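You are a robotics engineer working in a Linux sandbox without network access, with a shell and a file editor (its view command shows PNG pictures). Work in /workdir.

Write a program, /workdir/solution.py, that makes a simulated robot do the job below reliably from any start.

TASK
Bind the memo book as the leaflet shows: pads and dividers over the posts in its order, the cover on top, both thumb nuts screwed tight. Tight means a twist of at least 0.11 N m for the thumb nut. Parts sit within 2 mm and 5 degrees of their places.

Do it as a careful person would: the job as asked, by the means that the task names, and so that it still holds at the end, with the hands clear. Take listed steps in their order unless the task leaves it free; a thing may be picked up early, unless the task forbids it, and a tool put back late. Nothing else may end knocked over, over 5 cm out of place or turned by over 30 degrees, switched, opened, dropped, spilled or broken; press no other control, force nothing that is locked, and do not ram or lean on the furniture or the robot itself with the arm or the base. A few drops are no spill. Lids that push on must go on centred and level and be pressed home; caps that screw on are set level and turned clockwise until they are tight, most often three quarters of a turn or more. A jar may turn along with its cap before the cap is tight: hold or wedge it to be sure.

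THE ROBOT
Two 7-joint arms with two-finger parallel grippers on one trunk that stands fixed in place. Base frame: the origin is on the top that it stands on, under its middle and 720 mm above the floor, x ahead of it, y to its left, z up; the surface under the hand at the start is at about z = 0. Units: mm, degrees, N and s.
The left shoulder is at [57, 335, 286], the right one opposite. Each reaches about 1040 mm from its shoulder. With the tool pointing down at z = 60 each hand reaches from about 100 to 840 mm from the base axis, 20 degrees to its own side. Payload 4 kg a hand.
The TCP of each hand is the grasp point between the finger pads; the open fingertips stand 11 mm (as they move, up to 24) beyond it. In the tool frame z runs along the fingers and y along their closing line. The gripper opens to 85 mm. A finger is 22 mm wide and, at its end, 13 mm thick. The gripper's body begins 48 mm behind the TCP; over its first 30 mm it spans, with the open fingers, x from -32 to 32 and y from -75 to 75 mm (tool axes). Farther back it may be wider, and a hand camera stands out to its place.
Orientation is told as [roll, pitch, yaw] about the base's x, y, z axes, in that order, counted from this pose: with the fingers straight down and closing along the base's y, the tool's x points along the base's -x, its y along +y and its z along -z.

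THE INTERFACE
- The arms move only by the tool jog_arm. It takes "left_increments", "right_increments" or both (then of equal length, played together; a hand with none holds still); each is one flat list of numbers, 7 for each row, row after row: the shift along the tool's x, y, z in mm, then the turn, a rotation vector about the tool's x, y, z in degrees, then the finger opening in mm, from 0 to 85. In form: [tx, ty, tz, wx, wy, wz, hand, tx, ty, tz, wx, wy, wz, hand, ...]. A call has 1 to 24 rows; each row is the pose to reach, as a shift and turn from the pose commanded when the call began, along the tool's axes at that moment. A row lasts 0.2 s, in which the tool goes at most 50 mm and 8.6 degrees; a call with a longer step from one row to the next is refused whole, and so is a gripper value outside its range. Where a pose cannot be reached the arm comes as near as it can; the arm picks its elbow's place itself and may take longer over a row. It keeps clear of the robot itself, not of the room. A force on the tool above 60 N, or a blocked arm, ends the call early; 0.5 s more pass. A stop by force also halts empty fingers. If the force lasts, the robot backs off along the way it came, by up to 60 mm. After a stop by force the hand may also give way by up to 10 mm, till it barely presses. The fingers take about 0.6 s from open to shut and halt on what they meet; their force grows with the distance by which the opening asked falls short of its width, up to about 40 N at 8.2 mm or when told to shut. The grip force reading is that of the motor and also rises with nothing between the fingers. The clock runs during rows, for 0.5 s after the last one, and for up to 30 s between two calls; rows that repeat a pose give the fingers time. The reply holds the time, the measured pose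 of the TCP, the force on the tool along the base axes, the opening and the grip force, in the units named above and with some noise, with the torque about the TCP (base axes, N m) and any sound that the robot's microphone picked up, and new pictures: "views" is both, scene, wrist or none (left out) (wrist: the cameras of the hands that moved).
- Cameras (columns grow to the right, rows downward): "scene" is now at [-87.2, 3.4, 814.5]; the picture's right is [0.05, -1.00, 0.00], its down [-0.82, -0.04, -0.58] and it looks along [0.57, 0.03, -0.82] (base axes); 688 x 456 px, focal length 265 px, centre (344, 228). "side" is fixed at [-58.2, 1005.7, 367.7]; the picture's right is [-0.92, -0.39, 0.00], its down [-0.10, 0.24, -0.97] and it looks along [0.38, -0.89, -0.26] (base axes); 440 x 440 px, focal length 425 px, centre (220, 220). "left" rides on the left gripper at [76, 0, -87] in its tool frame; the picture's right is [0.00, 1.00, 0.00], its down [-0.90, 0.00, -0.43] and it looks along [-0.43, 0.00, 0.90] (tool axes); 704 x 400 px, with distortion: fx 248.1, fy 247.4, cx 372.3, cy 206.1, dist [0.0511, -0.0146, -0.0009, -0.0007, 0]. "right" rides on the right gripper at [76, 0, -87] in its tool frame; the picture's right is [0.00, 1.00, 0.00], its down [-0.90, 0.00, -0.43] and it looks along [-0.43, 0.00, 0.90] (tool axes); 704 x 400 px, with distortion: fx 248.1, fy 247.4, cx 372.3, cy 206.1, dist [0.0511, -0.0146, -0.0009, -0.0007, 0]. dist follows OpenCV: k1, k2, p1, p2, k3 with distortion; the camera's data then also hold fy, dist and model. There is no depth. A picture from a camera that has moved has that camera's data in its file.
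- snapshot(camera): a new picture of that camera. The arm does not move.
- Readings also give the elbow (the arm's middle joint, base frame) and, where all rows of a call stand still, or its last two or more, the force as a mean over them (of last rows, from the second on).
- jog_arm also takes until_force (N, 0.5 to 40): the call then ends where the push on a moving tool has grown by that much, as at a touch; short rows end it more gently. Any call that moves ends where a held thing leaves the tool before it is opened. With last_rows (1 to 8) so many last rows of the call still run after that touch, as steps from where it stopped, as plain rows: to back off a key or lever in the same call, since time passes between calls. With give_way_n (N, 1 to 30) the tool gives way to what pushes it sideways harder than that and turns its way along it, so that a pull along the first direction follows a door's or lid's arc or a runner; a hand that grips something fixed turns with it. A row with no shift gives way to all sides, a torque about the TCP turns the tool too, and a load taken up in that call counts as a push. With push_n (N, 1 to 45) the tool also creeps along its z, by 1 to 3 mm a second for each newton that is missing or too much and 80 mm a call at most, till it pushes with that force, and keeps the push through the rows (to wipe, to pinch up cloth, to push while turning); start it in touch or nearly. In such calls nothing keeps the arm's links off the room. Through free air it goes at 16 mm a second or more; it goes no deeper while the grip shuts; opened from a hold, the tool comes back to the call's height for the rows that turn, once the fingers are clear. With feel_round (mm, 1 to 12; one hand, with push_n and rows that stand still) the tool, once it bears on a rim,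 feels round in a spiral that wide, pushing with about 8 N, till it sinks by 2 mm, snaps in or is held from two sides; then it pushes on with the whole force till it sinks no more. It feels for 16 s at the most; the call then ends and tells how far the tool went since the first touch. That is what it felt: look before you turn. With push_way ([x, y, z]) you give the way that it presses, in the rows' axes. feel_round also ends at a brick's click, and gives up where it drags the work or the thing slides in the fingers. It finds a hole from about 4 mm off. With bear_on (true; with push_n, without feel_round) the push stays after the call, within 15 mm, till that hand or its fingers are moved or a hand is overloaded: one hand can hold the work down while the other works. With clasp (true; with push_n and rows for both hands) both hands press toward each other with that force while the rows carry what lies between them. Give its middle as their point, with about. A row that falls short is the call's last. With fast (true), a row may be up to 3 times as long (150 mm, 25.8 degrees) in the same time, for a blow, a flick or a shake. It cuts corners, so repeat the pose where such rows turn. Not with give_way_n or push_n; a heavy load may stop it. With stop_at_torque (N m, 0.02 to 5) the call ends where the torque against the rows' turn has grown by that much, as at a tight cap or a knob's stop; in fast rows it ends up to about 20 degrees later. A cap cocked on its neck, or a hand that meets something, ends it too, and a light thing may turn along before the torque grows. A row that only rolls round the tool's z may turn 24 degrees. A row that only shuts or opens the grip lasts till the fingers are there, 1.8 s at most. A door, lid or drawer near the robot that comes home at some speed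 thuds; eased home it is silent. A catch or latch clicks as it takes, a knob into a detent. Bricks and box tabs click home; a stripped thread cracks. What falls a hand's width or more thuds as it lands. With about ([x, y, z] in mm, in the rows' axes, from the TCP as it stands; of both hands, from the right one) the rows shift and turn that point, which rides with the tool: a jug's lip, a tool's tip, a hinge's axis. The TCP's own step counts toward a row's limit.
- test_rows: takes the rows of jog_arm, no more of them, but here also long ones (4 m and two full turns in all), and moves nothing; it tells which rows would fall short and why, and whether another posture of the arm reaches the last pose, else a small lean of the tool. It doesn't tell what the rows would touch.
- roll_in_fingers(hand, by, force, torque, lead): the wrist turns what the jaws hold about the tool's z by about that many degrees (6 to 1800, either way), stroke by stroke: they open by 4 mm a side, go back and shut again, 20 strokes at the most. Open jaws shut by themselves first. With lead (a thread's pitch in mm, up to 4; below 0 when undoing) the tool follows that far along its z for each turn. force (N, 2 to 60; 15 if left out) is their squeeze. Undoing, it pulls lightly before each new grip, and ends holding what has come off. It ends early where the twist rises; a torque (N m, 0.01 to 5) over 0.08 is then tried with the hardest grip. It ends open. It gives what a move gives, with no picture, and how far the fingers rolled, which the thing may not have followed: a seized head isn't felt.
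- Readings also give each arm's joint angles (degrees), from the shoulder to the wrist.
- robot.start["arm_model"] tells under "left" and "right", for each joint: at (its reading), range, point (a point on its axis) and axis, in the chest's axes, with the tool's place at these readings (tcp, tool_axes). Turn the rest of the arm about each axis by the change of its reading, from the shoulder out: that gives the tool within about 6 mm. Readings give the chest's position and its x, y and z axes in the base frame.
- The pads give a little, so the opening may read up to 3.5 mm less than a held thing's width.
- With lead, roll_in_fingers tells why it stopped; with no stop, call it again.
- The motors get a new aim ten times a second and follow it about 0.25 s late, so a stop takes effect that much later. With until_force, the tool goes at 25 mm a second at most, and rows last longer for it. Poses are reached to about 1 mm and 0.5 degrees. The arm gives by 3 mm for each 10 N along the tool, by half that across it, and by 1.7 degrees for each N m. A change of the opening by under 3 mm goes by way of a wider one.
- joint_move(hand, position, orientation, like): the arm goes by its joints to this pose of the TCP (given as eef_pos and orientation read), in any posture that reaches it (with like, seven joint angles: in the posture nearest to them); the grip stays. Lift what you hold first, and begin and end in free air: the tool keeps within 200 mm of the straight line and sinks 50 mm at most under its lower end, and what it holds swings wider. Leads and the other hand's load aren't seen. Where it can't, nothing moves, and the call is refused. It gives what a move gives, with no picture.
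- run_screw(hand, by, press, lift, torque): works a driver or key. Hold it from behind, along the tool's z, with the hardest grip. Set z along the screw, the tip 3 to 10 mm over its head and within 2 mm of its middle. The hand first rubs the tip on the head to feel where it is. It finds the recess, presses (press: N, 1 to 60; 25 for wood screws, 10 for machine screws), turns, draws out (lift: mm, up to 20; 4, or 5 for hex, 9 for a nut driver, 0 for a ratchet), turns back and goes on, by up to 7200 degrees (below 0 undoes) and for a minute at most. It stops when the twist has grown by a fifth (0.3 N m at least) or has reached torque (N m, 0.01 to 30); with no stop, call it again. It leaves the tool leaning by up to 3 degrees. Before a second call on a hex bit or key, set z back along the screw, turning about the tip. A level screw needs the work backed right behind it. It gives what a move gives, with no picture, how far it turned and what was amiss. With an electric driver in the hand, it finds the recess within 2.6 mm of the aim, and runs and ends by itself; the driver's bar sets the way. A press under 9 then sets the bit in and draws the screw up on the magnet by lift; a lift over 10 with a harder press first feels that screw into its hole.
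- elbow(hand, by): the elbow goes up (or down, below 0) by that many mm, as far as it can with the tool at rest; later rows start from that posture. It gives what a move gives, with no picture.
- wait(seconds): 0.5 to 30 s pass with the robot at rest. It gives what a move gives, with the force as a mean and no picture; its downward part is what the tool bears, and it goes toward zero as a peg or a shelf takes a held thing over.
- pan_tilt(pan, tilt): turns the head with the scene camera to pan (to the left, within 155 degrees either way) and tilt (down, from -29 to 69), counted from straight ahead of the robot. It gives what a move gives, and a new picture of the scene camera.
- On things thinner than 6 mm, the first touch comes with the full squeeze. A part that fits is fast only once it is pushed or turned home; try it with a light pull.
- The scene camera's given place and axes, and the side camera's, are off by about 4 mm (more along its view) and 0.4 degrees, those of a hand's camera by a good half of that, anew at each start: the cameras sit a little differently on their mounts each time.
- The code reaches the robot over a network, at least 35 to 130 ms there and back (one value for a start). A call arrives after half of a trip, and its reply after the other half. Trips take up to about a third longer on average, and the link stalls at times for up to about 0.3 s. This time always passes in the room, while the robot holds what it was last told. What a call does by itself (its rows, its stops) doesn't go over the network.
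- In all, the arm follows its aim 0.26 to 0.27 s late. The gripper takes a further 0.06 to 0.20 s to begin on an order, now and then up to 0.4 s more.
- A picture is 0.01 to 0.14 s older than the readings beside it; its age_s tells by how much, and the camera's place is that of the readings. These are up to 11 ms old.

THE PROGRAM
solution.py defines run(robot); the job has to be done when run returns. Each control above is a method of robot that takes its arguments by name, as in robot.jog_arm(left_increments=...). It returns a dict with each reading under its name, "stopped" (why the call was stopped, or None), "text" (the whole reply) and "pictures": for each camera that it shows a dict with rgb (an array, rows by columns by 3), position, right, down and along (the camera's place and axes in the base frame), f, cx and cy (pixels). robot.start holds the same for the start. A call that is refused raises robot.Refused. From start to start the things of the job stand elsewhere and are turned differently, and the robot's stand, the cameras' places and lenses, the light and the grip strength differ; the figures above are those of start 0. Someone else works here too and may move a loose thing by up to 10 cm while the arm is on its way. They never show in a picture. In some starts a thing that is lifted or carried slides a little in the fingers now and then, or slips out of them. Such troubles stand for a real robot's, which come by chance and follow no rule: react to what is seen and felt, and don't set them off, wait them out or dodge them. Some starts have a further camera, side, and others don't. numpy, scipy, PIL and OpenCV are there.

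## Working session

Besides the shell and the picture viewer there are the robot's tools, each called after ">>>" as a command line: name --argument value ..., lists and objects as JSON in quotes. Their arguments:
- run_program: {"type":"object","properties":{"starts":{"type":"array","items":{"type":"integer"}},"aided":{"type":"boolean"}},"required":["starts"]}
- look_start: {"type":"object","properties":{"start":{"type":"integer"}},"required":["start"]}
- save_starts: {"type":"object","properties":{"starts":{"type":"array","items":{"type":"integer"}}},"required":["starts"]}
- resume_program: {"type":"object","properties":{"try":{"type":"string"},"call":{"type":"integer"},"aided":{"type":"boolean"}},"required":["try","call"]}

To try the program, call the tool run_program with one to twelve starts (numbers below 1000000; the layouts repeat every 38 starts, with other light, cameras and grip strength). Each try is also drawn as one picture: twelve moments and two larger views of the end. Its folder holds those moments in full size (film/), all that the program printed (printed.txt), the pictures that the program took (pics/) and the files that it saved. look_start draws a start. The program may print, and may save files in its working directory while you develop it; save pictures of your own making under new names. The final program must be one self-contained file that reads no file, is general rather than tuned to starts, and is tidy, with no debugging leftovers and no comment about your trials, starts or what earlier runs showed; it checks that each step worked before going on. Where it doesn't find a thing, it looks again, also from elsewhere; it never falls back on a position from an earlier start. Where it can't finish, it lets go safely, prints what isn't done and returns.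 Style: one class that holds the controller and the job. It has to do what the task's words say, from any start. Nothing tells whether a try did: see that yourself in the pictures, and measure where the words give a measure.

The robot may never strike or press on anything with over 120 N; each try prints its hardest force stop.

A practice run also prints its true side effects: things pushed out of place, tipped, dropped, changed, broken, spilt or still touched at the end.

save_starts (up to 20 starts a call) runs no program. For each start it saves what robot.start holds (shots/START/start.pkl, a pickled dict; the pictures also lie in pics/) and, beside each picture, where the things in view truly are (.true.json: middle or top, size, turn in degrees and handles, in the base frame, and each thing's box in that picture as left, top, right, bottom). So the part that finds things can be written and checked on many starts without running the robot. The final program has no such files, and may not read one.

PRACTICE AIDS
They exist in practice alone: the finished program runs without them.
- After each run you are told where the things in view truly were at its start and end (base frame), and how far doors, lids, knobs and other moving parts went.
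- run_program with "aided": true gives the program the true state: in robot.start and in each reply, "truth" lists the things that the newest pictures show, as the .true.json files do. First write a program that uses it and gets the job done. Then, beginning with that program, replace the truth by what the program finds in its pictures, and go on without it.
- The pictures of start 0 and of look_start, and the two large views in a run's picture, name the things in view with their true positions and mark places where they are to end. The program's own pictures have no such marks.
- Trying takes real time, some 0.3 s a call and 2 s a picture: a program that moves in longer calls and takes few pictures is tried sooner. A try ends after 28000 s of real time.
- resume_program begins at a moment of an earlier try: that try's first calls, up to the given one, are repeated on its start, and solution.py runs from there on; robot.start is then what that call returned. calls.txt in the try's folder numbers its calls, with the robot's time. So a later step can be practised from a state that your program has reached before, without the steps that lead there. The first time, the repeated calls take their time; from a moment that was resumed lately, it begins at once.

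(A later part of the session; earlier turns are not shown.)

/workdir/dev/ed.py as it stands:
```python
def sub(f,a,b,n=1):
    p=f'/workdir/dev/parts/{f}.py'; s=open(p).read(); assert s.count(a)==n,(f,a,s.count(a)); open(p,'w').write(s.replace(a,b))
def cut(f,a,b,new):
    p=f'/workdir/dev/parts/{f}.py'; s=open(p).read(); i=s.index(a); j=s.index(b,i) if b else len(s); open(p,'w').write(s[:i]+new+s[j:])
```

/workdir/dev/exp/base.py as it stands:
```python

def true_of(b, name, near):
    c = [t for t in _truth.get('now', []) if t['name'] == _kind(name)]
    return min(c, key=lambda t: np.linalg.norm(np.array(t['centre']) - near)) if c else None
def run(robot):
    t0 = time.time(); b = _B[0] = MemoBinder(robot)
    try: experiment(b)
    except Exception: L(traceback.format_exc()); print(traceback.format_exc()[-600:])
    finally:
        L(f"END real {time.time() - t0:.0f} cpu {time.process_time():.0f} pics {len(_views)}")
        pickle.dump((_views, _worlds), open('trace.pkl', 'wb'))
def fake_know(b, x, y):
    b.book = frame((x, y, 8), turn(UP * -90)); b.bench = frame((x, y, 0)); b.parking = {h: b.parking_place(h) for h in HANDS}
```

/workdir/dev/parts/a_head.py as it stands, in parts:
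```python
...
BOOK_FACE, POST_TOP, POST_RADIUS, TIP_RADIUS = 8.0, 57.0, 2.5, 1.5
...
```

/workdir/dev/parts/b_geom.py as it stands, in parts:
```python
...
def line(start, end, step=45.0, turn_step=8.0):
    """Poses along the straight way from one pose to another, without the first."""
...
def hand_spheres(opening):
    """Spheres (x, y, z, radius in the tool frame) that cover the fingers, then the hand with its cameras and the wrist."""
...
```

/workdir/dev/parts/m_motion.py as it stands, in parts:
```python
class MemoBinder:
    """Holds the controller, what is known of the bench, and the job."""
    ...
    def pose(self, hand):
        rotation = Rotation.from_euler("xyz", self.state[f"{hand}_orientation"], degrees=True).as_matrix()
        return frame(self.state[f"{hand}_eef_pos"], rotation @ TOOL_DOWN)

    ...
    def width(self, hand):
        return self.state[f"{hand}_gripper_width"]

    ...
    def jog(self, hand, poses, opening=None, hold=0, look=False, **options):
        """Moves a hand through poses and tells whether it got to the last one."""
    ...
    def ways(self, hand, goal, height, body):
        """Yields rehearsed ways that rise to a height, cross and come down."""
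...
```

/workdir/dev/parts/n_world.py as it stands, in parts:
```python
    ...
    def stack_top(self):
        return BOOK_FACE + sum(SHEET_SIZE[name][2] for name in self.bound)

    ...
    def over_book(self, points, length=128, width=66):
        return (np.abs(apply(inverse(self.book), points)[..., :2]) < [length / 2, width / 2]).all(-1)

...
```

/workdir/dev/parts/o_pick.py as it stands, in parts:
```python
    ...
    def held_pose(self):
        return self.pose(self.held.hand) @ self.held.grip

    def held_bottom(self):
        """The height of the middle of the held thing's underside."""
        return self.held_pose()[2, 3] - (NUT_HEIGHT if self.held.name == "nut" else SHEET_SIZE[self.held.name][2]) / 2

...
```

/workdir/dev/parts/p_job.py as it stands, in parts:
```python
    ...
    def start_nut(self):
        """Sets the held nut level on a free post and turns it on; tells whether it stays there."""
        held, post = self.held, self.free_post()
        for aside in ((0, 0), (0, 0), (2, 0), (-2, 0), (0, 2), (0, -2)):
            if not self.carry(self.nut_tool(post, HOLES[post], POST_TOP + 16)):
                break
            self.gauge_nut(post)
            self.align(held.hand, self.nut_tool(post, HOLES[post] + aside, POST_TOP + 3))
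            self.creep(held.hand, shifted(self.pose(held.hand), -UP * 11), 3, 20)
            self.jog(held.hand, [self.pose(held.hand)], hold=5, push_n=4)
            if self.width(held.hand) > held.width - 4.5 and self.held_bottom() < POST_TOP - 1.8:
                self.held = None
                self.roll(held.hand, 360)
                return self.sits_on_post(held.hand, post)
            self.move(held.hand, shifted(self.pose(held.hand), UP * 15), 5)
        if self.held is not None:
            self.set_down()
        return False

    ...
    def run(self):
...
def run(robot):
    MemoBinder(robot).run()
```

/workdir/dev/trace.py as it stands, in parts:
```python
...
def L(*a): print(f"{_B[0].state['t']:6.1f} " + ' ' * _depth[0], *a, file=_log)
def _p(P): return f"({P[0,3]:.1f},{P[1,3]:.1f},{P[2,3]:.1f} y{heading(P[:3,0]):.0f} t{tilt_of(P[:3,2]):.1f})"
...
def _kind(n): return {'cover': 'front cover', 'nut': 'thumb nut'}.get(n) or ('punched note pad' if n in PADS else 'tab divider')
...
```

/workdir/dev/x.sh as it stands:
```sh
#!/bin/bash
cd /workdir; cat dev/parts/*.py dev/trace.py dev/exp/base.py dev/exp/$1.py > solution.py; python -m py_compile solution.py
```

```bash
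cd /workdir; for f in runs/023_*/log.txt; do echo $f; grep -E "gauge_nut|pushed|!|shove|search|sweep <|-> False.*(pick|thread)|=pick -> False|=thread -> False|start_nut -> False|END|travel|feel_height.* 10 " $f | sed -E 's/ +/ /g' | grep -v "twist at the wrist" | cut -c1-130 | paste -sd'|' | cut -c1-1500; done
```

```text
runs/023_start102/log.txt
 9.1 =travel left <227.0,-234.5,105.9 y-90 t0> -> False <227.3,-202.5,105.8 y90 t0> F[-0.2 0.7 -0.8] w85.1 q[ 83. 45. 19. 79. -16.| 9.1 =travel left <227.6,-200.1,105.9 y-120 t0> -> False <227.3,-202.5,105.8 y90 t0> F[-0.2 0.7 -0.8] w85.1 q[ 83. 45. 19. 79. -16| 650.2 =pick -> False | 784.0 =gauge_nut 0 -> None grip[ 0.9 -0. 20. ] err[ 0.9 -1.3 1.3]y0t1| 791.3 pushed bottom 54.2|1030.7 =gauge_nut 1 -> None grip[-0. 0.3 19.8] err[0.2 0.1 0.3]y0t0|1037.8 pushed bottom 53.8|1285.2 END bound 8 tight 2 real 1934 cpu 235 pics 97 mem 468
runs/023_start130/log.txt
 380.0 =travel right <356.9,-449.8,260.0 y38 t0> 130 -> False <288.3,-53.7,125.1 y90 t0> F[0.5 0.6 0.5] w84.9 q[ 4. 45. -74. 117. | 589.0 =gauge_nut 0 -> None grip[ 0.4 0.1 18.8] err[0.6 0.4 1.4]y0t0| 596.0 pushed bottom 54.2| 840.0 =gauge_nut 1 -> None grip[ 3.3 0.3 16.4] err[2.1 1.7 0.5]y0t1| 846.6 pushed bottom 57.2| 857.7 =gauge_nut 1 -> None grip[ 0.9 0. 16.5] err[ 0.6 0.1 -0.2]y0t1| 864.1 pushed bottom 53.4|1114.5 END bound 8 tight 2 real 1673 cpu 188 pics 82 mem 492
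runs/023_start138/log.txt
 17.9 =travel left <354.0,-35.2,106.4 y-90 t0> -> False <224.3,-34.8,106.1 y-90 t0> F[-0.1 0.7 0.4] w85.3 q[ 29. 41. -55. 111. 43.| 159.7 ! jog_arm stopped in row 6 (left hand): the held thing left the tool; the commanded pose is now the measured one | 159.7 =travel left <289.8,-19.2,98.0 y-90 t1> 87.2 arr -> False <332.0,258.3,109.0 y-170 t1> F[-0.2 0.7 0.3] w46.7 q[ 26. 17. 14.| 159.7 =thread -> False | 159.7 search pink| 251.8 =travel right <276.6,299.9,106.3 y-96 t10> -> False <220.5,271.6,103.0 y-95 t30> F[ 0. -0.1 0.1] w85.3 q[ 68. 40. -6. 100. | 557.8 shove purple(170.9,-364.1,18.7 y-90 t0.2) s0.96 push[l<132.8,-353.9,34.8 y180 t35> c6.4 by[60. -0. 0.] to(225.9,-364.3,19.0| 701.4 ! jog_arm stopped in row 1 (left hand): the held thing left the tool; the commanded pose is now the measured one | 701.4 =pick -> False | 701.4 search blue| 737.2 ! jog_arm stopped in row 10 (left hand): the held thing left the tool; the commanded pose is now the measured one | 737.2 =travel left <291.0,-7.4,100.3 y90 t3> 92.1 arr -> False <288.2,-139.5,96.7 y-163 t1> F[ 0.2 -0.3 -0.9] w46.8 q[ 59. 41. -8| 737.2 =thread -> False | 737.2 search blue| 873.5 =gauge_nut 0 -> None grip[ 1.4 -0.5 18.8] err[-0.4 1.1 0.4]y0t0| 880.7 pushed bottom 54.1|1101.7 =gauge_nut 1 -> None grip[ 1. -0.2 19.3] err[ 0. -0.6 -0.3]y0t0|1109.1 pushed bottom 53.9|1363.1 END bound 8 tight 2 real 2035 cpu 316 pics 108 mem 470
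runs/023_start141/log.txt
 18.8 =travel left <226.8,-137.2,106.0 y-90 t0> -> False <225.3,-105.1,105.6 y90 t0> F[-0.1 0.4 -0.1] w85.0 q[ 87. 36. 27. 100. -2| 108.4 =travel right <394.5,-419.9,255.8 y0 t0> -> False <304.4,-53.9,104.9 y0 t0> F[-0.1 1. -0.3] w85.1 q[ 30. 28. -25. 117. 19. | 303.5 ! jog_arm stopped in row 9 (right hand): the held thing left the tool; the commanded pose is now the measured one | 303.5 =pick -> False | 303.5 search orange| 483.7 =travel right <35.9,163.6,118.1 y113 t0> -> False <137.0,207.8,118.7 y113 t0> F[-0.5 0.4 0. ] w85.0 q[ 95. 43. 24. 82. -19.| 820.1 =gauge_nut 0 -> None grip[ 0.8 0.1 18.6] err[ 0. -1.1 1. ]y0t0| 825.3 pushed bottom 54.3|1054.6 =gauge_nut 1 -> None grip[ 0.2 0.3 19. ] err[ 0.3 -0.3 1. ]y0t0|1059.9 pushed bottom 54.0|1319.7 END bound 8 tight 2 real 1895 cpu 257 pics 100 mem 518
runs/023_start173/log.txt
 12.5 =travel left <221.5,-309.7,106.7 y-90 t18> -> False <223.1,-306.5,104.5 y90 t0> F[ 0.4 -0.4 -0.4] w85.3 q[ 83. 59. 21. 50. -|1138.7 =gauge_nut 0 -> None grip[ 0.1 -0.1 19.2] err[ 0.2 -0.9 1.3]y0t0|1145.7 pushed bottom 54.3|1398.5 =gauge_nut 1 -> None grip[ 0.2 0.3 19. ] err[ 0.6 -0.7 0.1]y0t-0|1405.1 pushed bottom 53.6|1657.3 END bound 8 tight 2 real 2218 cpu 480 pics 114 mem 523
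runs/023_start177/log.txt
 768.2 =gauge_nut 0 -> None grip[ 0.8 0.3 19.2] err[ 0.6 -0.2 0.8]y0t-0| 775.4 pushed bottom 54.0|1010.0 =gauge_nut 1 -> None grip[ 1.5 0.2 19.8] err[ 0.2 -1. 0.5]y0t0|1017.3 pushed bottom 53.8|1273.7 END bound 8 tight 2 real 1891 cpu 297 pics 88 mem 405
runs/023_start180/log.txt
 629.1 =gauge_nut 0 -> None grip[ 1.5 -0.1 17.2] err[ 1. -0.7 0.4]y0t0| 635.8 pushed bottom 54.3| 862.1 =gauge_nut 1 -> None grip[-0.1 0. 19.6] err[0.2 0.6 0.9]y0t0| 869.4 pushed bottom 53.9|1117.9 END bound 8 tight 2 real 1733 cpu 194 pics 81 mem 425
runs/023_start99/log.txt
 12.7 =travel right <226.3,192.0,105.8 y90 t0> -> False <356.3,190.7,105.1 y90 t0> F[0.1 0.4 0. ] w85.1 q[ 85. 58. 56. 70. -47. 75| 307.8 ! jog_arm stopped in row 8 (right hand): the held thing left the tool; the commanded pose is now the measured one | 307.8 =travel right <291.1,180.7,93.4 y90 t0> 85.0 arr -> False <291.2,149.1,95.2 y91 t0> F[-1.5 1. 0.3] w46.5 q[ 71. 43. 12. 86.| 319.2 =thread -> False | 319.2 search teal| 548.4 shove cover(501.8,522.8,13.9 y-111 t26.2) s0.95 push[l<475.0,451.7,30.9 y69 t0> c3.5 by[13. 33. 0.] to(512.6,550.8,13.4 y-1| 578.3 shove cover(523.1,548.0,12.2 y-111 t20.5) s0.87 push[l<496.4,476.8,30.9 y69 t0> c3.1 by[13. 33. 0.] to(533.9,576.0,4.6 y-11| 688.6 =gauge_nut 0 -> None grip[ 1. 0.1 18.9] err[0.7 0.7 1. ]y0t0| 695.7 pushed bottom 54.5| 928.3 =gauge_nut 1 -> None grip[-0.1 0. 18.7] err[-0. 0. 0.4]y0t-0| 935.3 pushed bottom 53.5|1191.0 END bound 8 tight 2 real 1784 cpu 205 pics 98 mem 448
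```

View /workdir/runs/023_start173/film.png

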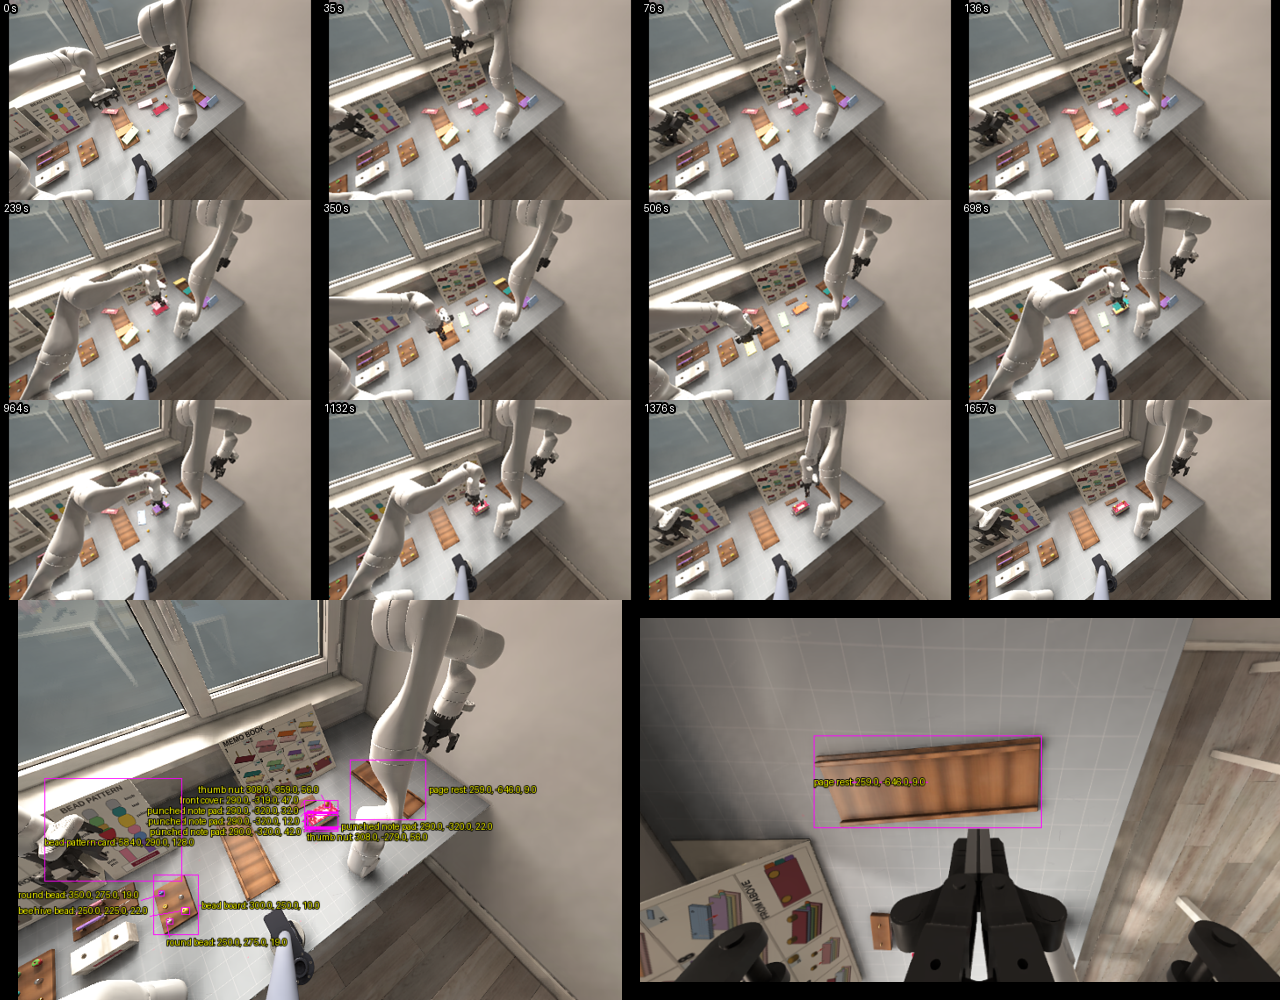

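```bash
cd /workdir; for r in 138 141 99; do echo == $r; grep -B9 -A5 "held thing left" runs/023_start$r/log.txt | grep -vE "next move|fit |reach_down|still_there" | sed -E 's/ +/ /g' | cut -c1-215; done; grep -B3 -A8 "650.2 *=pick" runs/023_start102/log.txt | sed -E 's/ +/ /g' | cut -c1-215
```

```text
== 138
 150.6 =creep left <349.7,368.1,40.7 y159 t1> 3.5 10 -> True <349.7,367.6,40.2 y159 t2> F[ 0.2 -0.1 0.4] w69.2
 153.4 =set_opening left 47.0 -> True <350.6,368.6,40.2 y159 t1> F[-1.1 -0.1 -1.1] w56.0
 155.8 =creep left <350.6,368.6,72.2 y159 t1> 15 0 -> True <350.1,368.1,72.9 y159 t1> F[-0.3 -0.4 0.3] w56.0
 157.2 =still_held -> True grip[-0.7 0. 17. ] p0.3 r0.8 fit0.80 err[ 0.2 -0.1 0.3]y-1t0
 157.2 =pick -> True 
 157.2 thread
 159.7 ! jog_arm stopped in row 6 (left hand): the held thing left the tool; the commanded pose is now the measured one 
 159.7 =travel left <289.8,-19.2,98.0 y-90 t1> 87.2 arr -> False <332.0,258.3,109.0 y-170 t1> F[-0.2 0.7 0.3] w46.7 q[ 26. 17. 14. 132. -8. 32. -16.]
 159.7 =still_held -> False <332.0,258.3,109.0 y-170 t1> F[-0.2 0.7 0.3] w46.7
 159.7 =thread -> False 
 159.7 search pink
 163.0 =take_in 2items [331.1 258.2 0. ] 220 -> None green(189.6,289.2,19.4 y133 t12.1)s0.85 err[-1.4 -0.8 -2.6]y-1t0 orange(283.7,326.8,20.0 y-96 t1.1)s0.94 err[1.1 0.3 1. ]y0t1 pink(334.7,263.0,24.0 y-178 t1.9)s0.
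--
 681.0 =take_in 2items [ 289.7 -198.2 2.4] 160 -> None blue(290.1,-198.8,4.0 y75 t0.5)s0.95 err[ 0.1 0.2 -0. ]y0t1
 681.0 pick move[blue(290.1,-198.8,4.0 y75 t0.5) s0.95 book=True ['l0.0', 'l0.4', 'r1.5', 'r1.6'] grasp[l<290.1,-198.8,21.2 y-105 t0> c0.0 u0 p0 r0 o69 b4.7]]
 696.1 =creep left <290.1,-198.8,21.2 y-105 t0> 3.5 10 -> True <290.9,-198.5,21.0 y-105 t0> F[-0.3 1. 0.4] w69.0
 698.3 =set_opening left 47.0 -> True <289.8,-199.4,21.1 y-105 t0> F[ 0.6 -0.5 0.5] w55.8
 700.7 =creep left <289.8,-199.4,53.1 y-105 t0> 15 0 -> True <290.6,-199.9,53.2 y-105 t0> F[ 0.1 -0.6 0.1] w46.9
 701.4 ! jog_arm stopped in row 1 (left hand): the held thing left the tool; the commanded pose is now the measured one 
 701.4 =still_held -> False <290.5,-199.7,52.8 y-105 t0> F[ 0.8 -0.2 0.9] w46.9
 701.4 =pick -> False 
 701.4 search blue
 705.9 =take_in 2items [ 290.6 -199.1 0. ] 220 -> None blue(289.1,-200.0,3.8 y75 t0.3)s0.97 err[ 0.1 -0. -0.2]y0t0
--
 728.4 =creep left <286.3,-211.3,21.2 y-105 t0> 3.5 10 -> True <286.6,-212.4,20.6 y-105 t0> F[-0.1 -0.9 -0.4] w68.6
 730.5 =set_opening left 47.0 -> True <286.6,-210.9,22.1 y-105 t0> F[ 0.1 -0.1 -0.3] w55.7
 732.9 =creep left <286.6,-210.9,54.1 y-105 t0> 15 0 -> True <286.0,-210.7,54.2 y-105 t0> F[ 0.4 -0.1 -0.6] w55.7
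 734.3 =still_held -> True grip[11.4 0.4 19.9] p2.9 r-0.2 fit0.92 err[0.8 0.3 0. ]y-0t1
 734.3 =pick -> True 
 734.3 thread
 737.2 ! jog_arm stopped in row 10 (left hand): the held thing left the tool; the commanded pose is now the measured one 
 737.2 =travel left <291.0,-7.4,100.3 y90 t3> 92.1 arr -> False <288.2,-139.5,96.7 y-163 t1> F[ 0.2 -0.3 -0.9] w46.8 q[ 59. 41. -8. 89. 7. 50. -86.]
 737.2 =still_held -> False <288.2,-139.5,96.7 y-163 t1> F[ 0.2 -0.3 -0.9] w46.8
 737.2 =thread -> False 
 737.2 search blue
 740.7 =take_in 2items [ 299.3 -136.8 0. ] 220 -> None blue(295.7,-169.0,3.9 y49 t1.3)s0.93 err[-0.3 -0. -0.1]y-0t1
== 141
 280.5 =take_in 2items [254.1 169.3 19.1] 160 -> None green(88.5,179.0,12.9 y-157 t8.7)s0.92 err[-0.5 -0. -0.1]y0t-0 orange(254.3,168.7,19.3 y-90 t0.4)s0.96 err[0.3 0.2 0.3]y-0t0 cover(311.5,300.9,1.9 y10 t0.2)s0.95
 280.5 pick move[orange(254.3,168.7,19.3 y-90 t0.4) s0.96 book=True ['r0.1', 'r1.1', 'l1.6', 'l1.8'] grasp[r<254.3,168.7,35.0 y-90 t0> c0.1 u-0 p0 r0 o69 b2.9]]
 298.3 =creep right <254.4,168.7,35.0 y-90 t0> 3.5 10 -> True <253.7,168.6,34.8 y-90 t0> F[0.1 0.4 0.4] w68.8
 301.2 =set_opening right 47.0 -> True <254.8,168.9,34.9 y-90 t0> F[ 0.8 -0.2 0.8] w55.7
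 303.5 ! jog_arm stopped in row 9 (right hand): the held thing left the tool; the commanded pose is now the measured one 
 303.5 =creep right <254.8,168.9,66.9 y-90 t0> 15 0 -> False <254.3,169.9,64.0 y-90 t0> F[0.4 1.2 0.6] w45.0
 303.5 =still_held -> False <254.3,169.9,64.0 y-90 t0> F[0.4 1.2 0.6] w45.0
 303.5 =pick -> False 
 303.5 search orange
 307.3 =take_in 2items [254.3 169.8 0. ] 220 -> None green(88.4,178.6,12.5 y-157 t8.8)s0.91 err[ 0.4 -0.4 -0.5]y0t-0 cover(311.2,300.4,1.4 y10 t1.1)s0.94 err[ 0.2 -0.6 -0.6]y-0t1 orange(243.8,169.3,19.4 y-90 t0.6)s0
== 99
 299.4 =creep right <289.0,-121.6,35.0 y95 t0> 3.5 10 -> True <289.4,-121.8,34.4 y95 t0> F[-0.1 -0.5 0.1] w69.2
 301.5 =set_opening right 47.0 -> True <289.7,-121.6,34.8 y96 t0> F[0. 0.4 0.7] w56.0
 303.9 =creep right <289.7,-121.6,66.8 y96 t0> 15 0 -> True <288.8,-121.1,67.7 y96 t0> F[-0.6 0.9 0.2] w56.0
 305.3 =still_held -> True grip[-0.3 0.1 15.4] p-0.3 r0.0 fit0.89 err[-0.2 1. 0.9]y1t0
 305.3 =pick -> True 
 305.3 thread
 307.8 ! jog_arm stopped in row 8 (right hand): the held thing left the tool; the commanded pose is now the measured one 
 307.8 =travel right <291.1,180.7,93.4 y90 t0> 85.0 arr -> False <291.2,149.1,95.2 y91 t0> F[-1.5 1. 0.3] w46.5 q[ 71. 43. 12. 86. -10. 53. -145.]
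 307.8 =still_held -> False <291.2,149.1,95.2 y91 t0> F[-1.5 1. 0.3] w46.5
 307.8 lies_bound right teal
 646.0 =reach_down left <203.0,-361.5,27.6 y-120 t15> 40.6 -> True <203.2,-361.5,27.5 y-120 t15> F[ 0.4 0.4 -0.7] w40.4
 647.2 =set_opening left 11.6 -> True <203.2,-361.5,27.6 y-120 t15> F[-0.1 1.2 -0.4] w11.5
 648.4 =set_opening left 40.6 -> True <203.2,-361.5,27.5 y-120 t15> F[ 0.5 0. -0.1] w40.3
 650.2 =pick -> False 
 650.2 next move[nut(200.3,-366.1,7.7 y-0 t0.0) s0.94 book=True ['l4.6', 'l5.5', 'r6.6', 'r6.7'] grasp[l<201.7,-361.0,27.6 y-105 t15> c4.6 u1 p-15 r0 o41 b11.0]] 1.5s
 656.9 =take_in 2items [ 200.3 -366.1 7.7] 160 -> None nut(159.6,-438.9,7.6 y-0 t0.0)s0.93 err[ 0.6 0.1 -0.4]y0t0 nut(302.7,-336.3,7.2 y0 t0.0)s0.86 err[-0.3 -0.3 -0.8]y0t0
 656.9 next move[nut(159.6,-438.9,7.6 y-0 t0.0) s0.93 book=True ['r6.3', 'l6.8', 'r8.0', 'l8.3'] grasp[r<168.0,-443.7,25.8 y150 t28> c6.3 u8 p-28 r-0 o41 b10.3]] 1.0s
 656.9 pick move[nut(159.6,-438.9,7.6 y-0 t0.0) s0.93 book=True ['r6.3', 'l6.8', 'r8.0', 'l8.3'] grasp[r<168.0,-443.7,25.8 y150 t28> c6.3 u8 p-28 r-0 o41 b10.3]]
 665.8 =still_there nut(159.6,-439.2,7.4 y-0 t0.0) s0.93 view -> True err[ 0.6 -0.2 -0.6]y0t0
 675.1 =creep right <168.0,-444.0,25.6 y150 t28> 3.5 10 -> True <168.0,-444.6,25.3 y150 t28> F[ 0.4 0.1 -0.9] w40.8
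 676.1 =reach_down right <168.0,-444.0,25.6 y150 t28> 40.6 -> True <168.4,-444.0,26.6 y150 t28> F[-0.5 0.2 0.3] w40.8
 677.4 =set_opening right 11.6 -> True <168.3,-444.0,26.6 y150 t28> F[-0.9 -0.1 0.7] w20.9
```

```bash
cd /workdir; python - <<'E'
exec(open('/workdir/dev/ed.py').read())
sub('p_job','self.held_bottom() < POST_TOP - 1.8:','self.held_bottom() < POST_TOP - 1.3:')
E
cat > dev/exp/drops.py <<'E'
_tv = MemoBinder.travel; _drops = {}; _rng = [None]
def _tv2(self, hand, goal, height=105.0, load=np.zeros((0, 4)), opening=None, look=False):
    key = (len(self.bound), len(self.started))
    if self.held and len(load) and self.over_book(goal[:3, 3], 140, 90) and _drops.get(key, 0) < 1:
        poses = next(self.ways(hand, goal, height, np.vstack([hand_spheres(self.width(hand)), load])), None)
        if poses:
            _drops[key] = 1; d = _rng[0].uniform(0, 100); fine = [self.pose(hand)]
            for p in poses: fine += line(fine[-1], p, 5, 2)
            k = max([i for i, p in enumerate(fine) if np.linalg.norm((p - goal)[:2, 3]) >= d] or [0]); a = max(k - 6, 0)
            way = [p for p in poses if np.linalg.norm((p - goal)[:2, 3]) > np.linalg.norm((fine[a] - goal)[:2, 3]) + 1]
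            self.jog(hand, way + line(way[-1] if way else self.pose(hand), fine[a])); was = self.opening[hand]
            self.jog(hand, line(self.pose(hand), fine[min(k + 2, len(fine) - 1)], 25), opening=self.held.width + 8, hold=2)
            self.jog(hand, [self.pose(hand)], opening=was, hold=3, look=True)
            t = true_of(self, self.held.name, self.held_pose()[:3, 3])
            L('DROP', self.held.name, f'd{d:.0f}', _p(self.held_pose()), 'stack', self.stack_top(), [(np.round(np.array(t['centre']) - self.bench[:3, 3]).tolist(), t['yaw'], t['tilt']) for t in _truth.get('now', []) if t['name'] == _kind(self.held.name) and np.linalg.norm((np.array(t['centre']) - self.held_pose()[:3, 3])[:2]) < 110])
            return False
    return _tv(self, hand, goal, height, load, opening, look)
MemoBinder.travel = _tv2
MemoBinder.tighten = lambda self, post: True
MemoBinder.holds_tight = lambda self, post: True
_sw = MemoBinder.sweep; _sweeps = [0]
def _sw2(self, found):
    _sweeps[0] += not found()
    if _sweeps[0] > 2: raise RuntimeError('too many sweeps')
    return _sw(self, found)
MemoBinder.sweep = _sw2
def experiment(b):
    _rng[0] = np.random.default_rng(int(abs(sum(b.state['left_eef_pos']) * 10 + b.state['pictures']['scene']['rgb'].sum() % 1000)))
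    b.run()
E
dev/x.sh drops
```

```text
(no output)
```

>>> run_program --starts '[29,68,33,72,35,36,37,84]' --aided true

```text
start 29: the program ran to its end; ended at 1580 s after 753 calls; force stops 0; side effects: none; picture: runs/024_start29/film.png
truly, at the start (base frame, mm): punched note pad middle [207.0, 325.0, 4.0], turned 71.0 degrees; tab divider middle [231.0, 549.0, 19.0], turned -110.0 degrees; punched note pad middle [161.0, -52.0, 15.0], turned -116.0 degrees; tab divider middle [364.0, -167.0, 19.0], turned -101.0 degrees; punched note pad middle [273.0, 590.0, 24.0], turned -149.0 degrees; tab divider middle [194.0, -133.0, 19.0], turned -102.0 degrees; punched note pad middle [376.0, -231.0, 24.0], turned 149.0 degrees; front cover middle [453.0, 503.0, 13.0], turned -178.0 degrees; thumb nut middle [332.0, 313.0, 8.0], turned -161.0 degrees; thumb nut middle [202.0, 200.0, 8.0], turned -44.0 degrees; page rest middle [274.0, 540.0, 9.0], turned -110.0 degrees; nut board middle [400.0, 180.0, 8.0], turned -90.0 degrees; back cover middle [290.0, 180.0, 31.0], turned -90.0 degrees; pen end knob middle [300.0, 725.0, 19.0], turned -90.0 degrees; leaflet middle [604.0, 170.0, 118.0], turned -90.0 degrees; bead pattern card middle [583.0, 790.0, 128.0], turned -90.0 degrees
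truly, at the end (base frame, mm): punched note pad middle [290.0, 179.0, 12.0], turned -91.0 degrees; tab divider middle [290.0, 172.0, 17.0], turned -90.0 degrees; punched note pad middle [289.0, 179.0, 22.0], turned -90.0 degrees; tab divider middle [290.0, 173.0, 27.0], turned -90.0 degrees; punched note pad middle [289.0, 179.0, 31.0], turned -90.0 degrees; tab divider middle [289.0, 173.0, 36.0], turned -90.0 degrees; punched note pad middle [289.0, 179.0, 41.0], turned -90.0 degrees; front cover middle [290.0, 179.0, 47.0], turned -90.0 degrees; thumb nut middle [308.0, 219.0, 60.0], turned 22.0 degrees; thumb nut middle [274.0, 161.0, 56.0], turned -108.0 degrees; page rest middle [274.0, 540.0, 9.0], turned -110.0 degrees; page rest middle [323.0, -152.0, 9.0], turned -101.0 degrees; bead board middle [300.0, 750.0, 10.0], turned -90.0 degrees; bead pattern card middle [583.0, 790.0, 128.0], turned -90.0 degrees; pen display block middle [280.0, 940.0, 24.0], turned -90.0 degrees
truly, parts that move: window handle turns from 0 (shut) to 90 (open) degrees: 0 at the start, 0 to 0 on the way, 0 at the end
Not done: the thumb nut was not found. Still to be bound or tightened: thumb nut, thumb nut.

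start 68: the simulator could not run this start; take another

start 33: the simulator could not run this start; take another

start 72: the program ran to its end; ended at 1840 s after 835 calls; force stops 0; side effects: none; picture: runs/024_start72/film.png
truly, at the start (base frame, mm): punched note pad middle [339.0, 618.0, 17.0], turned 112.0 degrees; tab divider middle [277.0, 539.0, 19.0], turned -105.0 degrees; punched note pad middle [95.0, 97.0, 19.0], turned 98.0 degrees; tab divider middle [291.0, -17.0, 19.0], turned -99.0 degrees; punched note pad middle [327.0, 457.0, 18.0], turned 101.0 degrees; tab divider middle [119.0, 11.0, 19.0], turned -99.0 degrees; punched note pad middle [344.0, -64.0, 23.0], turned -173.0 degrees; front cover middle [526.0, 502.0, 5.0], turned 9.0 degrees; thumb nut middle [316.0, 349.0, 8.0], turned -171.0 degrees; thumb nut middle [363.0, 293.0, 8.0], turned -137.0 degrees; bead pattern card middle [584.0, 790.0, 128.0], turned -90.0 degrees; pen end knob middle [300.0, 725.0, 19.0], turned -90.0 degrees; round bead middle [350.0, 775.0, 19.0], turned -90.0 degrees; page rest middle [320.0, 534.0, 9.0], turned -105.0 degrees; beehive bead middle [250.0, 725.0, 22.0], turned -90.0 degrees; bead board middle [300.0, 750.0, 10.0], turned -90.0 degrees
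truly, at the end (base frame, mm): punched note pad middle [290.0, 181.0, 12.0], turned -90.0 degrees; tab divider middle [291.0, 175.0, 17.0], turned -90.0 degrees; punched note pad middle [290.0, 181.0, 22.0], turned -90.0 degrees; tab divider middle [291.0, 175.0, 27.0], turned -90.0 degrees; punched note pad middle [290.0, 180.0, 31.0], turned -90.0 degrees; tab divider middle [291.0, 175.0, 36.0], turned -90.0 degrees; punched note pad middle [291.0, 181.0, 41.0], turned -90.0 degrees; front cover middle [290.0, 181.0, 47.0], turned -90.0 degrees; thumb nut middle [311.0, 192.0, 56.0], turned 61.0 degrees; thumb nut middle [308.0, 221.0, 60.0], turned -160.0 degrees; page rest middle [320.0, 534.0, 9.0], turned -105.0 degrees; beehive bead middle [250.0, 725.0, 22.0], turned -90.0 degrees; pen end knob middle [300.0, 725.0, 19.0], turned -90.0 degrees; bead board middle [300.0, 750.0, 10.0], turned -90.0 degrees; round bead middle [250.0, 775.0, 19.0], turned -90.0 degrees; spacer bead middle [300.0, 775.0, 16.0], turned -90.0 degrees
Not done: too many sweeps. Still to be bound or tightened: thumb nut, thumb nut.

start 35: the simulator could not run this start; take another

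start 36: the program ran to its end; ended at 1620 s after 760 calls; force stops 0; side effects: none; picture: runs/024_start36/film.png
truly, at the start (base frame, mm): punched note pad middle [347.0, 264.0, 19.0], turned -38.0 degrees; tab divider middle [344.0, 177.0, 19.0], turned -89.0 degrees; punched note pad middle [342.0, -502.0, 24.0], turned -61.0 degrees; tab divider middle [347.0, -455.0, 19.0], turned -74.0 degrees; punched note pad middle [169.0, 185.0, 7.0], turned 145.0 degrees; tab divider middle [180.0, -504.0, 19.0], turned -74.0 degrees; punched note pad middle [206.0, -545.0, 24.0], turned 21.0 degrees; front cover middle [328.0, 96.0, 15.0], turned -61.0 degrees; thumb nut middle [269.0, -3.0, 8.0], turned 35.0 degrees; thumb nut middle [424.0, -228.0, 8.0], turned 149.0 degrees; leaflet middle [607.0, -120.0, 118.0], turned -90.0 degrees; page rest middle [303.0, -461.0, 9.0], turned -74.0 degrees; nut board middle [400.0, -120.0, 8.0], turned -90.0 degrees; page rest middle [387.0, 184.0, 9.0], turned -89.0 degrees; back cover middle [290.0, -120.0, 31.0], turned -90.0 degrees
truly, at the end (base frame, mm): punched note pad middle [290.0, -120.0, 12.0], turned -89.0 degrees; tab divider middle [290.0, -126.0, 17.0], turned -90.0 degrees; punched note pad middle [291.0, -120.0, 22.0], turned -90.0 degrees; tab divider middle [290.0, -126.0, 27.0], turned -90.0 degrees; punched note pad middle [290.0, -120.0, 31.0], turned -90.0 degrees; tab divider middle [290.0, -126.0, 36.0], turned -90.0 degrees; punched note pad middle [290.0, -120.0, 41.0], turned -90.0 degrees; front cover middle [290.0, -120.0, 47.0], turned -90.0 degrees; thumb nut middle [308.0, -80.0, 60.0], turned 22.0 degrees; thumb nut middle [308.0, -160.0, 60.0], turned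 -4.0 degrees; page rest middle [303.0, -461.0, 9.0], turned -74.0 degrees; page rest middle [387.0, 184.0, 9.0], turned -89.0 degrees; pen end knob middle [300.0, 425.0, 19.0], turned -90.0 degrees; beehive bead middle [250.0, 425.0, 22.0], turned -90.0 degrees; round bead middle [350.0, 475.0, 19.0], turned -90.0 degrees; bead board middle [300.0, 450.0, 10.0], turned -90.0 degrees
The book is bound in the leaflet's order, and both nuts took 0.16 N m.

start 37: the simulator could not run this start; take another

start 84: the program ran to its end; ended at 1803 s after 817 calls; force stops 0; side effects: none; picture: runs/024_start84/film.png
truly, at the start (base frame, mm): punched note pad middle [417.0, 235.0, 7.0], turned -1.0 degrees; tab divider middle [254.0, 158.0, 19.0], turned -99.0 degrees; punched note pad middle [288.0, -413.0, 19.0], turned -105.0 degrees; tab divider middle [379.0, -447.0, 19.0], turned -89.0 degrees; punched note pad middle [113.0, 124.0, 17.0], turned -114.0 degrees; tab divider middle [205.0, -450.0, 19.0], turned -89.0 degrees; punched note pad middle [473.0, -507.0, 19.0], turned 60.0 degrees; front cover middle [492.0, 175.0, 12.0], turned -138.0 degrees; thumb nut middle [338.0, 39.0, 8.0], turned -169.0 degrees; thumb nut middle [237.0, -242.0, 8.0], turned -143.0 degrees; leaflet middle [607.0, -120.0, 118.0], turned -90.0 degrees; page rest middle [335.0, -441.0, 9.0], turned -89.0 degrees; nut board middle [400.0, -120.0, 8.0], turned -90.0 degrees; page rest middle [298.0, 157.0, 9.0], turned -99.0 degrees; back cover middle [290.0, -120.0, 31.0], turned -90.0 degrees
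truly, at the end (base frame, mm): punched note pad middle [289.0, -119.0, 12.0], turned -89.0 degrees; tab divider middle [290.0, -126.0, 17.0], turned -89.0 degrees; punched note pad middle [289.0, -119.0, 22.0], turned -89.0 degrees; tab divider middle [289.0, -126.0, 27.0], turned -89.0 degrees; punched note pad middle [289.0, -119.0, 31.0], turned -89.0 degrees; tab divider middle [289.0, -126.0, 36.0], turned -90.0 degrees; punched note pad middle [289.0, -119.0, 41.0], turned -89.0 degrees; front cover middle [289.0, -120.0, 47.0], turned -89.0 degrees; thumb nut middle [480.0, -13.0, 11.0], turned 0.0 degrees; thumb nut middle [307.0, -79.0, 60.0], turned -132.0 degrees; page rest middle [335.0, -441.0, 9.0], turned -89.0 degrees; pen end knob middle [300.0, 425.0, 19.0], turned -90.0 degrees; beehive bead middle [250.0, 425.0, 22.0], turned -90.0 degrees; page rest middle [298.0, 157.0, 9.0], turned -99.0 degrees; bead board middle [300.0, 450.0, 10.0], turned -90.0 degrees; round bead middle [250.0, 475.0, 19.0], turned -90.0 degrees
Not done: the thumb nut could not be put on. Still to be bound or tightened: thumb nut, thumb nut.
```

```bash
cd /workdir; free -m | head -2; dmesg 2>/dev/null | tail -3; ls runs | grep 024; for f in runs/024_*/log.txt; do echo $f; grep -E "DROP|END|shove|sweep <|Trace" $f | sed -E 's/ +/ /g' | cut -c1-170; done
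```

```text
               total        used        free      shared  buff/cache   available
Mem:            3987         343        3505          13         367        3644
024_start29
024_start33
024_start35
024_start36
024_start37
024_start68
024_start72
024_start84
runs/024_start29/log.txt
 190.0 DROP pink d54 (264.6,224.0,80.4 y-40 t1.1) stack 8.0 [([-34.0, 57.0, 32.0], -32.0, 29)]
 365.8 DROP orange d62 (283.3,235.1,79.1 y-93 t0.3) stack 16.0 [([-10.0, 63.0, 16.0], -107.0, 12)]
 509.6 DROP yellow d62 (262.7,128.3,83.1 y-96 t5.1) stack 18.0 [([0.0, -0.0, 12.0], -91.0, 0), ([-42.0, -69.0, 19.0], -95.0, 12), ([-100.0, -80.0, 4.0], -89.0, 0)]
 684.0 DROP teal d29 (292.8,161.2,79.8 y-90 t0.1) stack 26.0 [([0.0, -7.0, 17.0], -90.0, 0), ([-7.0, -92.0, 18.0], -65.0, 16)]
 831.2 DROP green d61 (245.1,142.7,81.1 y-90 t0.5) stack 28.0 [([-1.0, -0.0, 12.0], -90.0, 0), ([-1.0, -1.0, 22.0], -90.0, 0), ([-60.0, -48.0, 10.0], -89.0, 12)]
 952.0 DROP purple d49 (278.9,140.4,79.8 y-92 t0.2) stack 36.0 [([0.0, -7.0, 17.0], -90.0, 0), ([-1.0, -7.0, 27.0], -90.0, 0), ([-21.0, -107.0, 21.0], -99.0, 19)]
1133.0 DROP blue d90 (325.8,104.3,80.3 y-136 t0.2) stack 38.0 [([-1.0, -0.0, 12.0], -90.0, 0), ([-1.0, -1.0, 22.0], -90.0, 0), ([-1.0, -1.0, 32.0], -90.0, 0), ([43.0, -91
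1257.7 DROP cover d80 (323.4,244.3,78.2 y-107 t2.3) stack 46.0 [([63.0, 76.0, 10.0], -96.0, 12)]
1369.2 DROP nut d76 (240.1,208.4,77.4 y13 t0.2) stack 49.0 [([-74.0, 23.0, 8.0], -40.0, 0)]
1498.4 DROP nut d30 (284.5,156.3,81.7 y-66 t0.3) stack 49.0 [([18.0, 39.0, 60.0], 22.0, 0), ([-16.0, -19.0, 56.0], -108.0, 0)]
1507.9 sweep <lambda>
1580.4 END real 4869 cpu 755 pics 209
runs/024_start33/log.txt
 168.0 DROP pink d30 (301.1,-97.1,82.9 y-95 t0.9) stack 8.0 [([32.0, 74.0, 37.0], -105.0, 35)]
 293.8 DROP orange d30 (293.1,-94.5,78.2 y-90 t0.4) stack 16.0 [([-11.0, 71.0, 15.0], -116.0, 11)]
 439.5 DROP yellow d59 (277.3,-172.9,83.3 y-91 t2.4) stack 18.0 [([1.0, -0.0, 12.0], -90.0, 0), ([-23.0, -88.0, 16.0], -90.0, 12)]
 563.2 DROP teal d64 (310.0,-173.4,84.1 y-89 t0.2) stack 26.0 [([0.0, -6.0, 17.0], -90.0, 0), ([47.0, -99.0, 7.0], -105.0, 13)]
 595.5 shove teal(338.5,-212.2,7.6 y-105 t13.6) s0.96 push[r<350.0,-137.7,26.7 y-105 t25> c5.4 by[ 2. -35. 0.] to(340.1,-242.2,1.0 y-105 t0.0)]
 632.9 shove teal(338.2,-242.7,6.5 y-105 t11.6) s0.97 push[r<357.2,-170.1,25.0 y-105 t0> c3.9 by[ -9. -34. 0.] to(330.7,-271.7,1.0 y-105 t0.0)]
 770.6 DROP green d87 (274.8,-44.1,80.8 y-62 t5.5) stack 28.0 [([1.0, -0.0, 12.0], -90.0, 0), ([1.0, -0.0, 22.0], -90.0, 0), ([-17.0, 103.0, 20.0], -53.0, 15)]
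 892.0 DROP purple d30 (286.5,-143.7,78.5 y-90 t0.2) stack 36.0 [([1.0, -6.0, 17.0], -90.0, 0), ([1.0, -6.0, 27.0], -90.0, 0), ([-17.0, -56.0, 37.0], -91.0, 0)]
1003.1 DROP blue d36 (269.1,-140.1,84.0 y-97 t1.6) stack 38.0 [([0.0, -0.0, 12.0], -90.0, 0), ([0.0, -0.0, 22.0], -90.0, 0), ([0.0, -0.0, 31.0], -89.0, 0), ([-26.0, -57.0
runs/024_start35/log.txt
 215.9 DROP pink d29 (292.6,2.2,81.1 y-97 t3.0) stack 8.0 [([5.0, 51.0, 38.0], -107.0, 64)]
runs/024_start36/log.txt
 166.0 DROP pink d95 (302.0,-35.6,85.0 y-78 t3.5) stack 8.0 [([20.0, 97.0, 33.0], -73.0, 27)]
 336.3 DROP orange d85 (303.3,-44.6,83.5 y-90 t0.1) stack 16.0 [([21.0, 104.0, 12.0], -88.0, 7)]
 464.7 DROP yellow d41 (295.9,-151.8,81.6 y-87 t0.1) stack 18.0 [([1.0, -0.0, 12.0], -90.0, 0), ([-19.0, -81.0, 17.0], -54.0, 12)]
 591.6 DROP teal d42 (296.6,-157.4,77.8 y-88 t0.2) stack 26.0 [([0.0, -7.0, 17.0], -90.0, 0), ([13.0, -88.0, 19.0], -73.0, 16)]
 715.8 DROP green d64 (269.2,-67.6,80.7 y-112 t0.3) stack 28.0 [([1.0, -1.0, 12.0], -90.0, 0), ([1.0, -1.0, 22.0], -90.0, 0), ([-60.0, 100.0, 10.0], -91.0, 12)]
 880.9 DROP purple d57 (277.1,-165.4,77.9 y-88 t0.1) stack 36.0 [([1.0, -7.0, 17.0], -90.0, 0), ([1.0, -7.0, 27.0], -90.0, 0), ([-17.0, -90.0, 25.0], -90.0, 21)]
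1006.4 DROP blue d89 (309.0,-209.8,77.3 y-27 t0.6) stack 38.0 [([1.0, -1.0, 12.0], -90.0, 0), ([1.0, -1.0, 22.0], -90.0, 0), ([0.0, -1.0, 32.0], -90.0, 0), ([15.0, -109.0
1231.3 DROP cover d74 (323.6,-60.8,77.6 y-78 t0.5) stack 46.0 [([50.0, 92.0, 9.0], -71.0, 7)]
1331.3 DROP nut d79 (355.8,-138.6,82.7 y-27 t0.3) stack 49.0 [([64.0, -21.0, 8.0], 68.0, 180)]
1541.7 DROP nut d87 (230.2,-185.8,82.6 y-21 t0.2) stack 49.0 [([-86.0, -71.0, 8.0], 44.0, 0)]
1619.9 END real 4834 cpu 744 pics 193
runs/024_start37/log.txt
 187.8 DROP pink d95 (276.8,273.9,88.8 y-119 t0.2) stack 8.0 [([-13.0, 123.0, 10.0], -129.0, 5), ([-106.0, 73.0, 4.0], -173.0, 0)]
 363.4 DROP orange d88 (283.0,261.9,81.6 y-93 t0.3) stack 16.0 [([-1.0, 109.0, 10.0], -93.0, 8)]
 497.2 DROP yellow d9 (291.1,175.6,80.2 y-92 t0.3) stack 18.0 [([-1.0, -1.0, 12.0], -90.0, 0), ([43.0, -9.0, 37.0], -117.0, 32)]
 637.9 DROP teal d51 (296.0,138.4,80.3 y-89 t0.2) stack 26.0 [([-1.0, -8.0, 17.0], -90.0, 0), ([53.0, -86.0, 7.0], -99.0, 13)]
 676.7 shove teal(344.5,100.5,7.3 y-99 t13.4) s0.96 push[l<356.2,174.6,25.0 y-99 t0> c4.4 by[ -9. -59. 0.] to(336.1,46.2,1.0 y-99 t0.0)]
 814.6 DROP green d40 (243.9,203.2,79.9 y-122 t0.6) stack 28.0 [([-0.0, -0.0, 12.0], -90.0, 0), ([-0.0, -1.0, 22.0], -90.0, 0), ([-72.0, 46.0, 12.0], -126.0, 17)]
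runs/024_start68/log.txt
 179.4 DROP pink d8 (293.2,-24.3,80.8 y-101 t2.8) stack 8.0 [([-12.0, 4.0, 31.0], -85.0, 36)]
 441.5 DROP orange d33 (286.5,6.5,78.8 y-90 t0.4) stack 16.0 [([-13.0, 38.0, 17.0], -85.0, 0)]
 560.4 DROP yellow d16 (289.8,-31.2,81.5 y-95 t1.3) stack 18.0 [([1.0, 1.0, 12.0], -90.0, 0), ([-14.0, -33.0, 22.0], -111.0, 0)]
 670.5 DROP teal d4 (291.6,-19.9,78.8 y-90 t0.0) stack 26.0 [([-0.0, -6.0, 17.0], -91.0, 0), ([-15.0, -35.0, 27.0], -102.0, 0)]
 784.2 DROP green d54 (274.6,24.2,81.0 y-98 t0.2) stack 28.0 [([1.0, 1.0, 12.0], -90.0, 0), ([1.0, 1.0, 22.0], -90.0, 0), ([-42.0, 86.0, 18.0], -111.0, 32)]
 819.9 shove green(248.1,66.0,18.4 y-111 t33.0) s0.94 push[r<219.6,-3.4,25.0 y-111 t0> c2.8 by[12. 33. 0.] to(258.7,94.1,19.0 y-111 t14.7)]
 919.9 shove blue(190.7,-314.9,15.2 y143 t10.1) s0.95 push[l<174.8,-350.5,27.4 y-126 t25> c5.4 by[27. 81. 0.] to(215.9,-239.0,15.6 y138 t11.4)]
runs/024_start72/log.txt
 200.9 DROP pink d82 (301.5,253.2,239.6 y-115 t2.6) stack 8.0 [([11.0, 93.0, 12.0], -124.0, 7)]
 403.1 DROP orange d100 (287.5,276.5,82.6 y-94 t0.3) stack 16.0 [([-11.0, 118.0, 12.0], -95.0, 16)]
 577.8 DROP yellow d69 (231.2,171.2,80.0 y-180 t0.3) stack 18.0 [([-1.0, -0.0, 12.0], -90.0, 0), ([-71.0, -10.0, 15.0], 167.0, 10)]
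 770.2 DROP teal d93 (288.7,94.6,85.1 y-94 t0.3) stack 26.0 [([-1.0, -7.0, 17.0], -90.0, 0), ([3.0, -129.0, 19.0], -98.0, 0)]
 884.5 DROP green d86 (313.3,100.3,80.0 y-128 t0.3) stack 28.0 [([0.0, 1.0, 12.0], -90.0, 0), ([-1.0, 1.0, 22.0], -90.0, 0), ([31.0, -99.0, 21.0], -137.0, 16)]
1111.4 DROP purple d36 (269.3,159.8,80.3 y-91 t0.1) stack 36.0 [([0.0, -6.0, 17.0], -90.0, 0), ([0.0, -6.0, 27.0], -90.0, 0), ([-48.0, -46.0, 24.0], -93.0, 33)]
1340.8 DROP blue d44 (249.6,173.2,80.0 y-118 t0.2) stack 38.0 [([0.0, -0.0, 12.0], -90.0, 0), ([0.0, -0.0, 22.0], -90.0, 0), ([0.0, -1.0, 32.0], -90.0, 0), ([-76.0, 6.0, 
1458.6 DROP cover d4 (291.5,180.1,79.7 y-90 t0.2) stack 46.0 [([11.0, 19.0, 57.0], -84.0, 17)]
1570.8 DROP nut d47 (332.9,250.4,80.7 y-5 t0.0) stack 49.0 [([28.0, 173.0, 7.0], -169.0, 0), ([59.0, 95.0, 8.0], -142.0, 0)]
1677.3 DROP nut d39 (310.1,178.3,80.1 y-155 t0.5) stack 49.0 [([21.0, 12.0, 56.0], 61.0, 0), ([18.0, 41.0, 60.0], -160.0, 0)]
1686.5 sweep <lambda>
1756.8 sweep <lambda>
1840.4 END real 5068 cpu 793 pics 236
runs/024_start84/log.txt
 166.3 DROP pink d52 (302.8,-79.1,79.8 y-80 t1.4) stack 8.0 [([38.0, 79.0, 12.0], -65.0, 18)]
 290.2 DROP orange d84 (281.4,-44.4,82.4 y-93 t0.2) stack 16.0 [([-13.0, 94.0, 12.0], -93.0, 9)]
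 412.3 DROP yellow d41 (288.8,-153.8,82.5 y-92 t0.7) stack 18.0 [([0.0, -0.0, 12.0], -90.0, 0), ([-17.0, -68.0, 21.0], -83.0, 15)]
 574.7 DROP teal d44 (300.7,-155.7,80.0 y-90 t0.1) stack 26.0 [([1.0, -7.0, 17.0], -90.0, 0), ([17.0, -89.0, 19.0], -70.0, 16)]
 683.9 shove green(113.5,124.8,17.3 y-114 t29.3) s0.95 push[r<152.2,189.6,32.6 y-114 t25> c3.7 by[-14. -32. 0.] to(101.1,97.5,14.0 y-114 t9.9)]
 786.3 DROP green d27 (284.1,-97.9,79.7 y-62 t5.6) stack 28.0 [([0.0, -0.0, 12.0], -90.0, 0), ([1.0, -1.0, 22.0], -90.0, 0), ([-75.0, 27.0, 19.0], -60.0, 15)]
 993.2 DROP purple d89 (268.7,-200.9,82.3 y-90 t0.0) stack 36.0 [([1.0, -7.0, 17.0], -90.0, 0), ([1.0, -8.0, 27.0], -90.0, 0), ([-28.0, -118.0, 20.0], -88.0, 17)]
1190.5 DROP blue d8 (291.5,-120.1,83.9 y-90 t0.1) stack 38.0 [([0.0, -0.0, 12.0], -90.0, 0), ([1.0, -1.0, 22.0], -90.0, 0), ([1.0, -0.0, 31.0], -89.0, 0), ([0.0, -23.0, 5
1348.8 DROP cover d73 (327.4,-67.3,79.7 y-98 t3.6) stack 46.0 [([62.0, 75.0, 7.0], -93.0, 12)]
1491.3 DROP nut d78 (324.9,-13.2,80.2 y13 t0.4) stack 49.0 [([43.0, 132.0, 8.0], -145.0, 0)]
1601.9 DROP nut d72 (316.6,-99.6,82.9 y-2 t0.2) stack 49.0 [([17.0, 41.0, 60.0], -132.0, 0)]
1802.7 END real 5135 cpu 836 pics 238
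```

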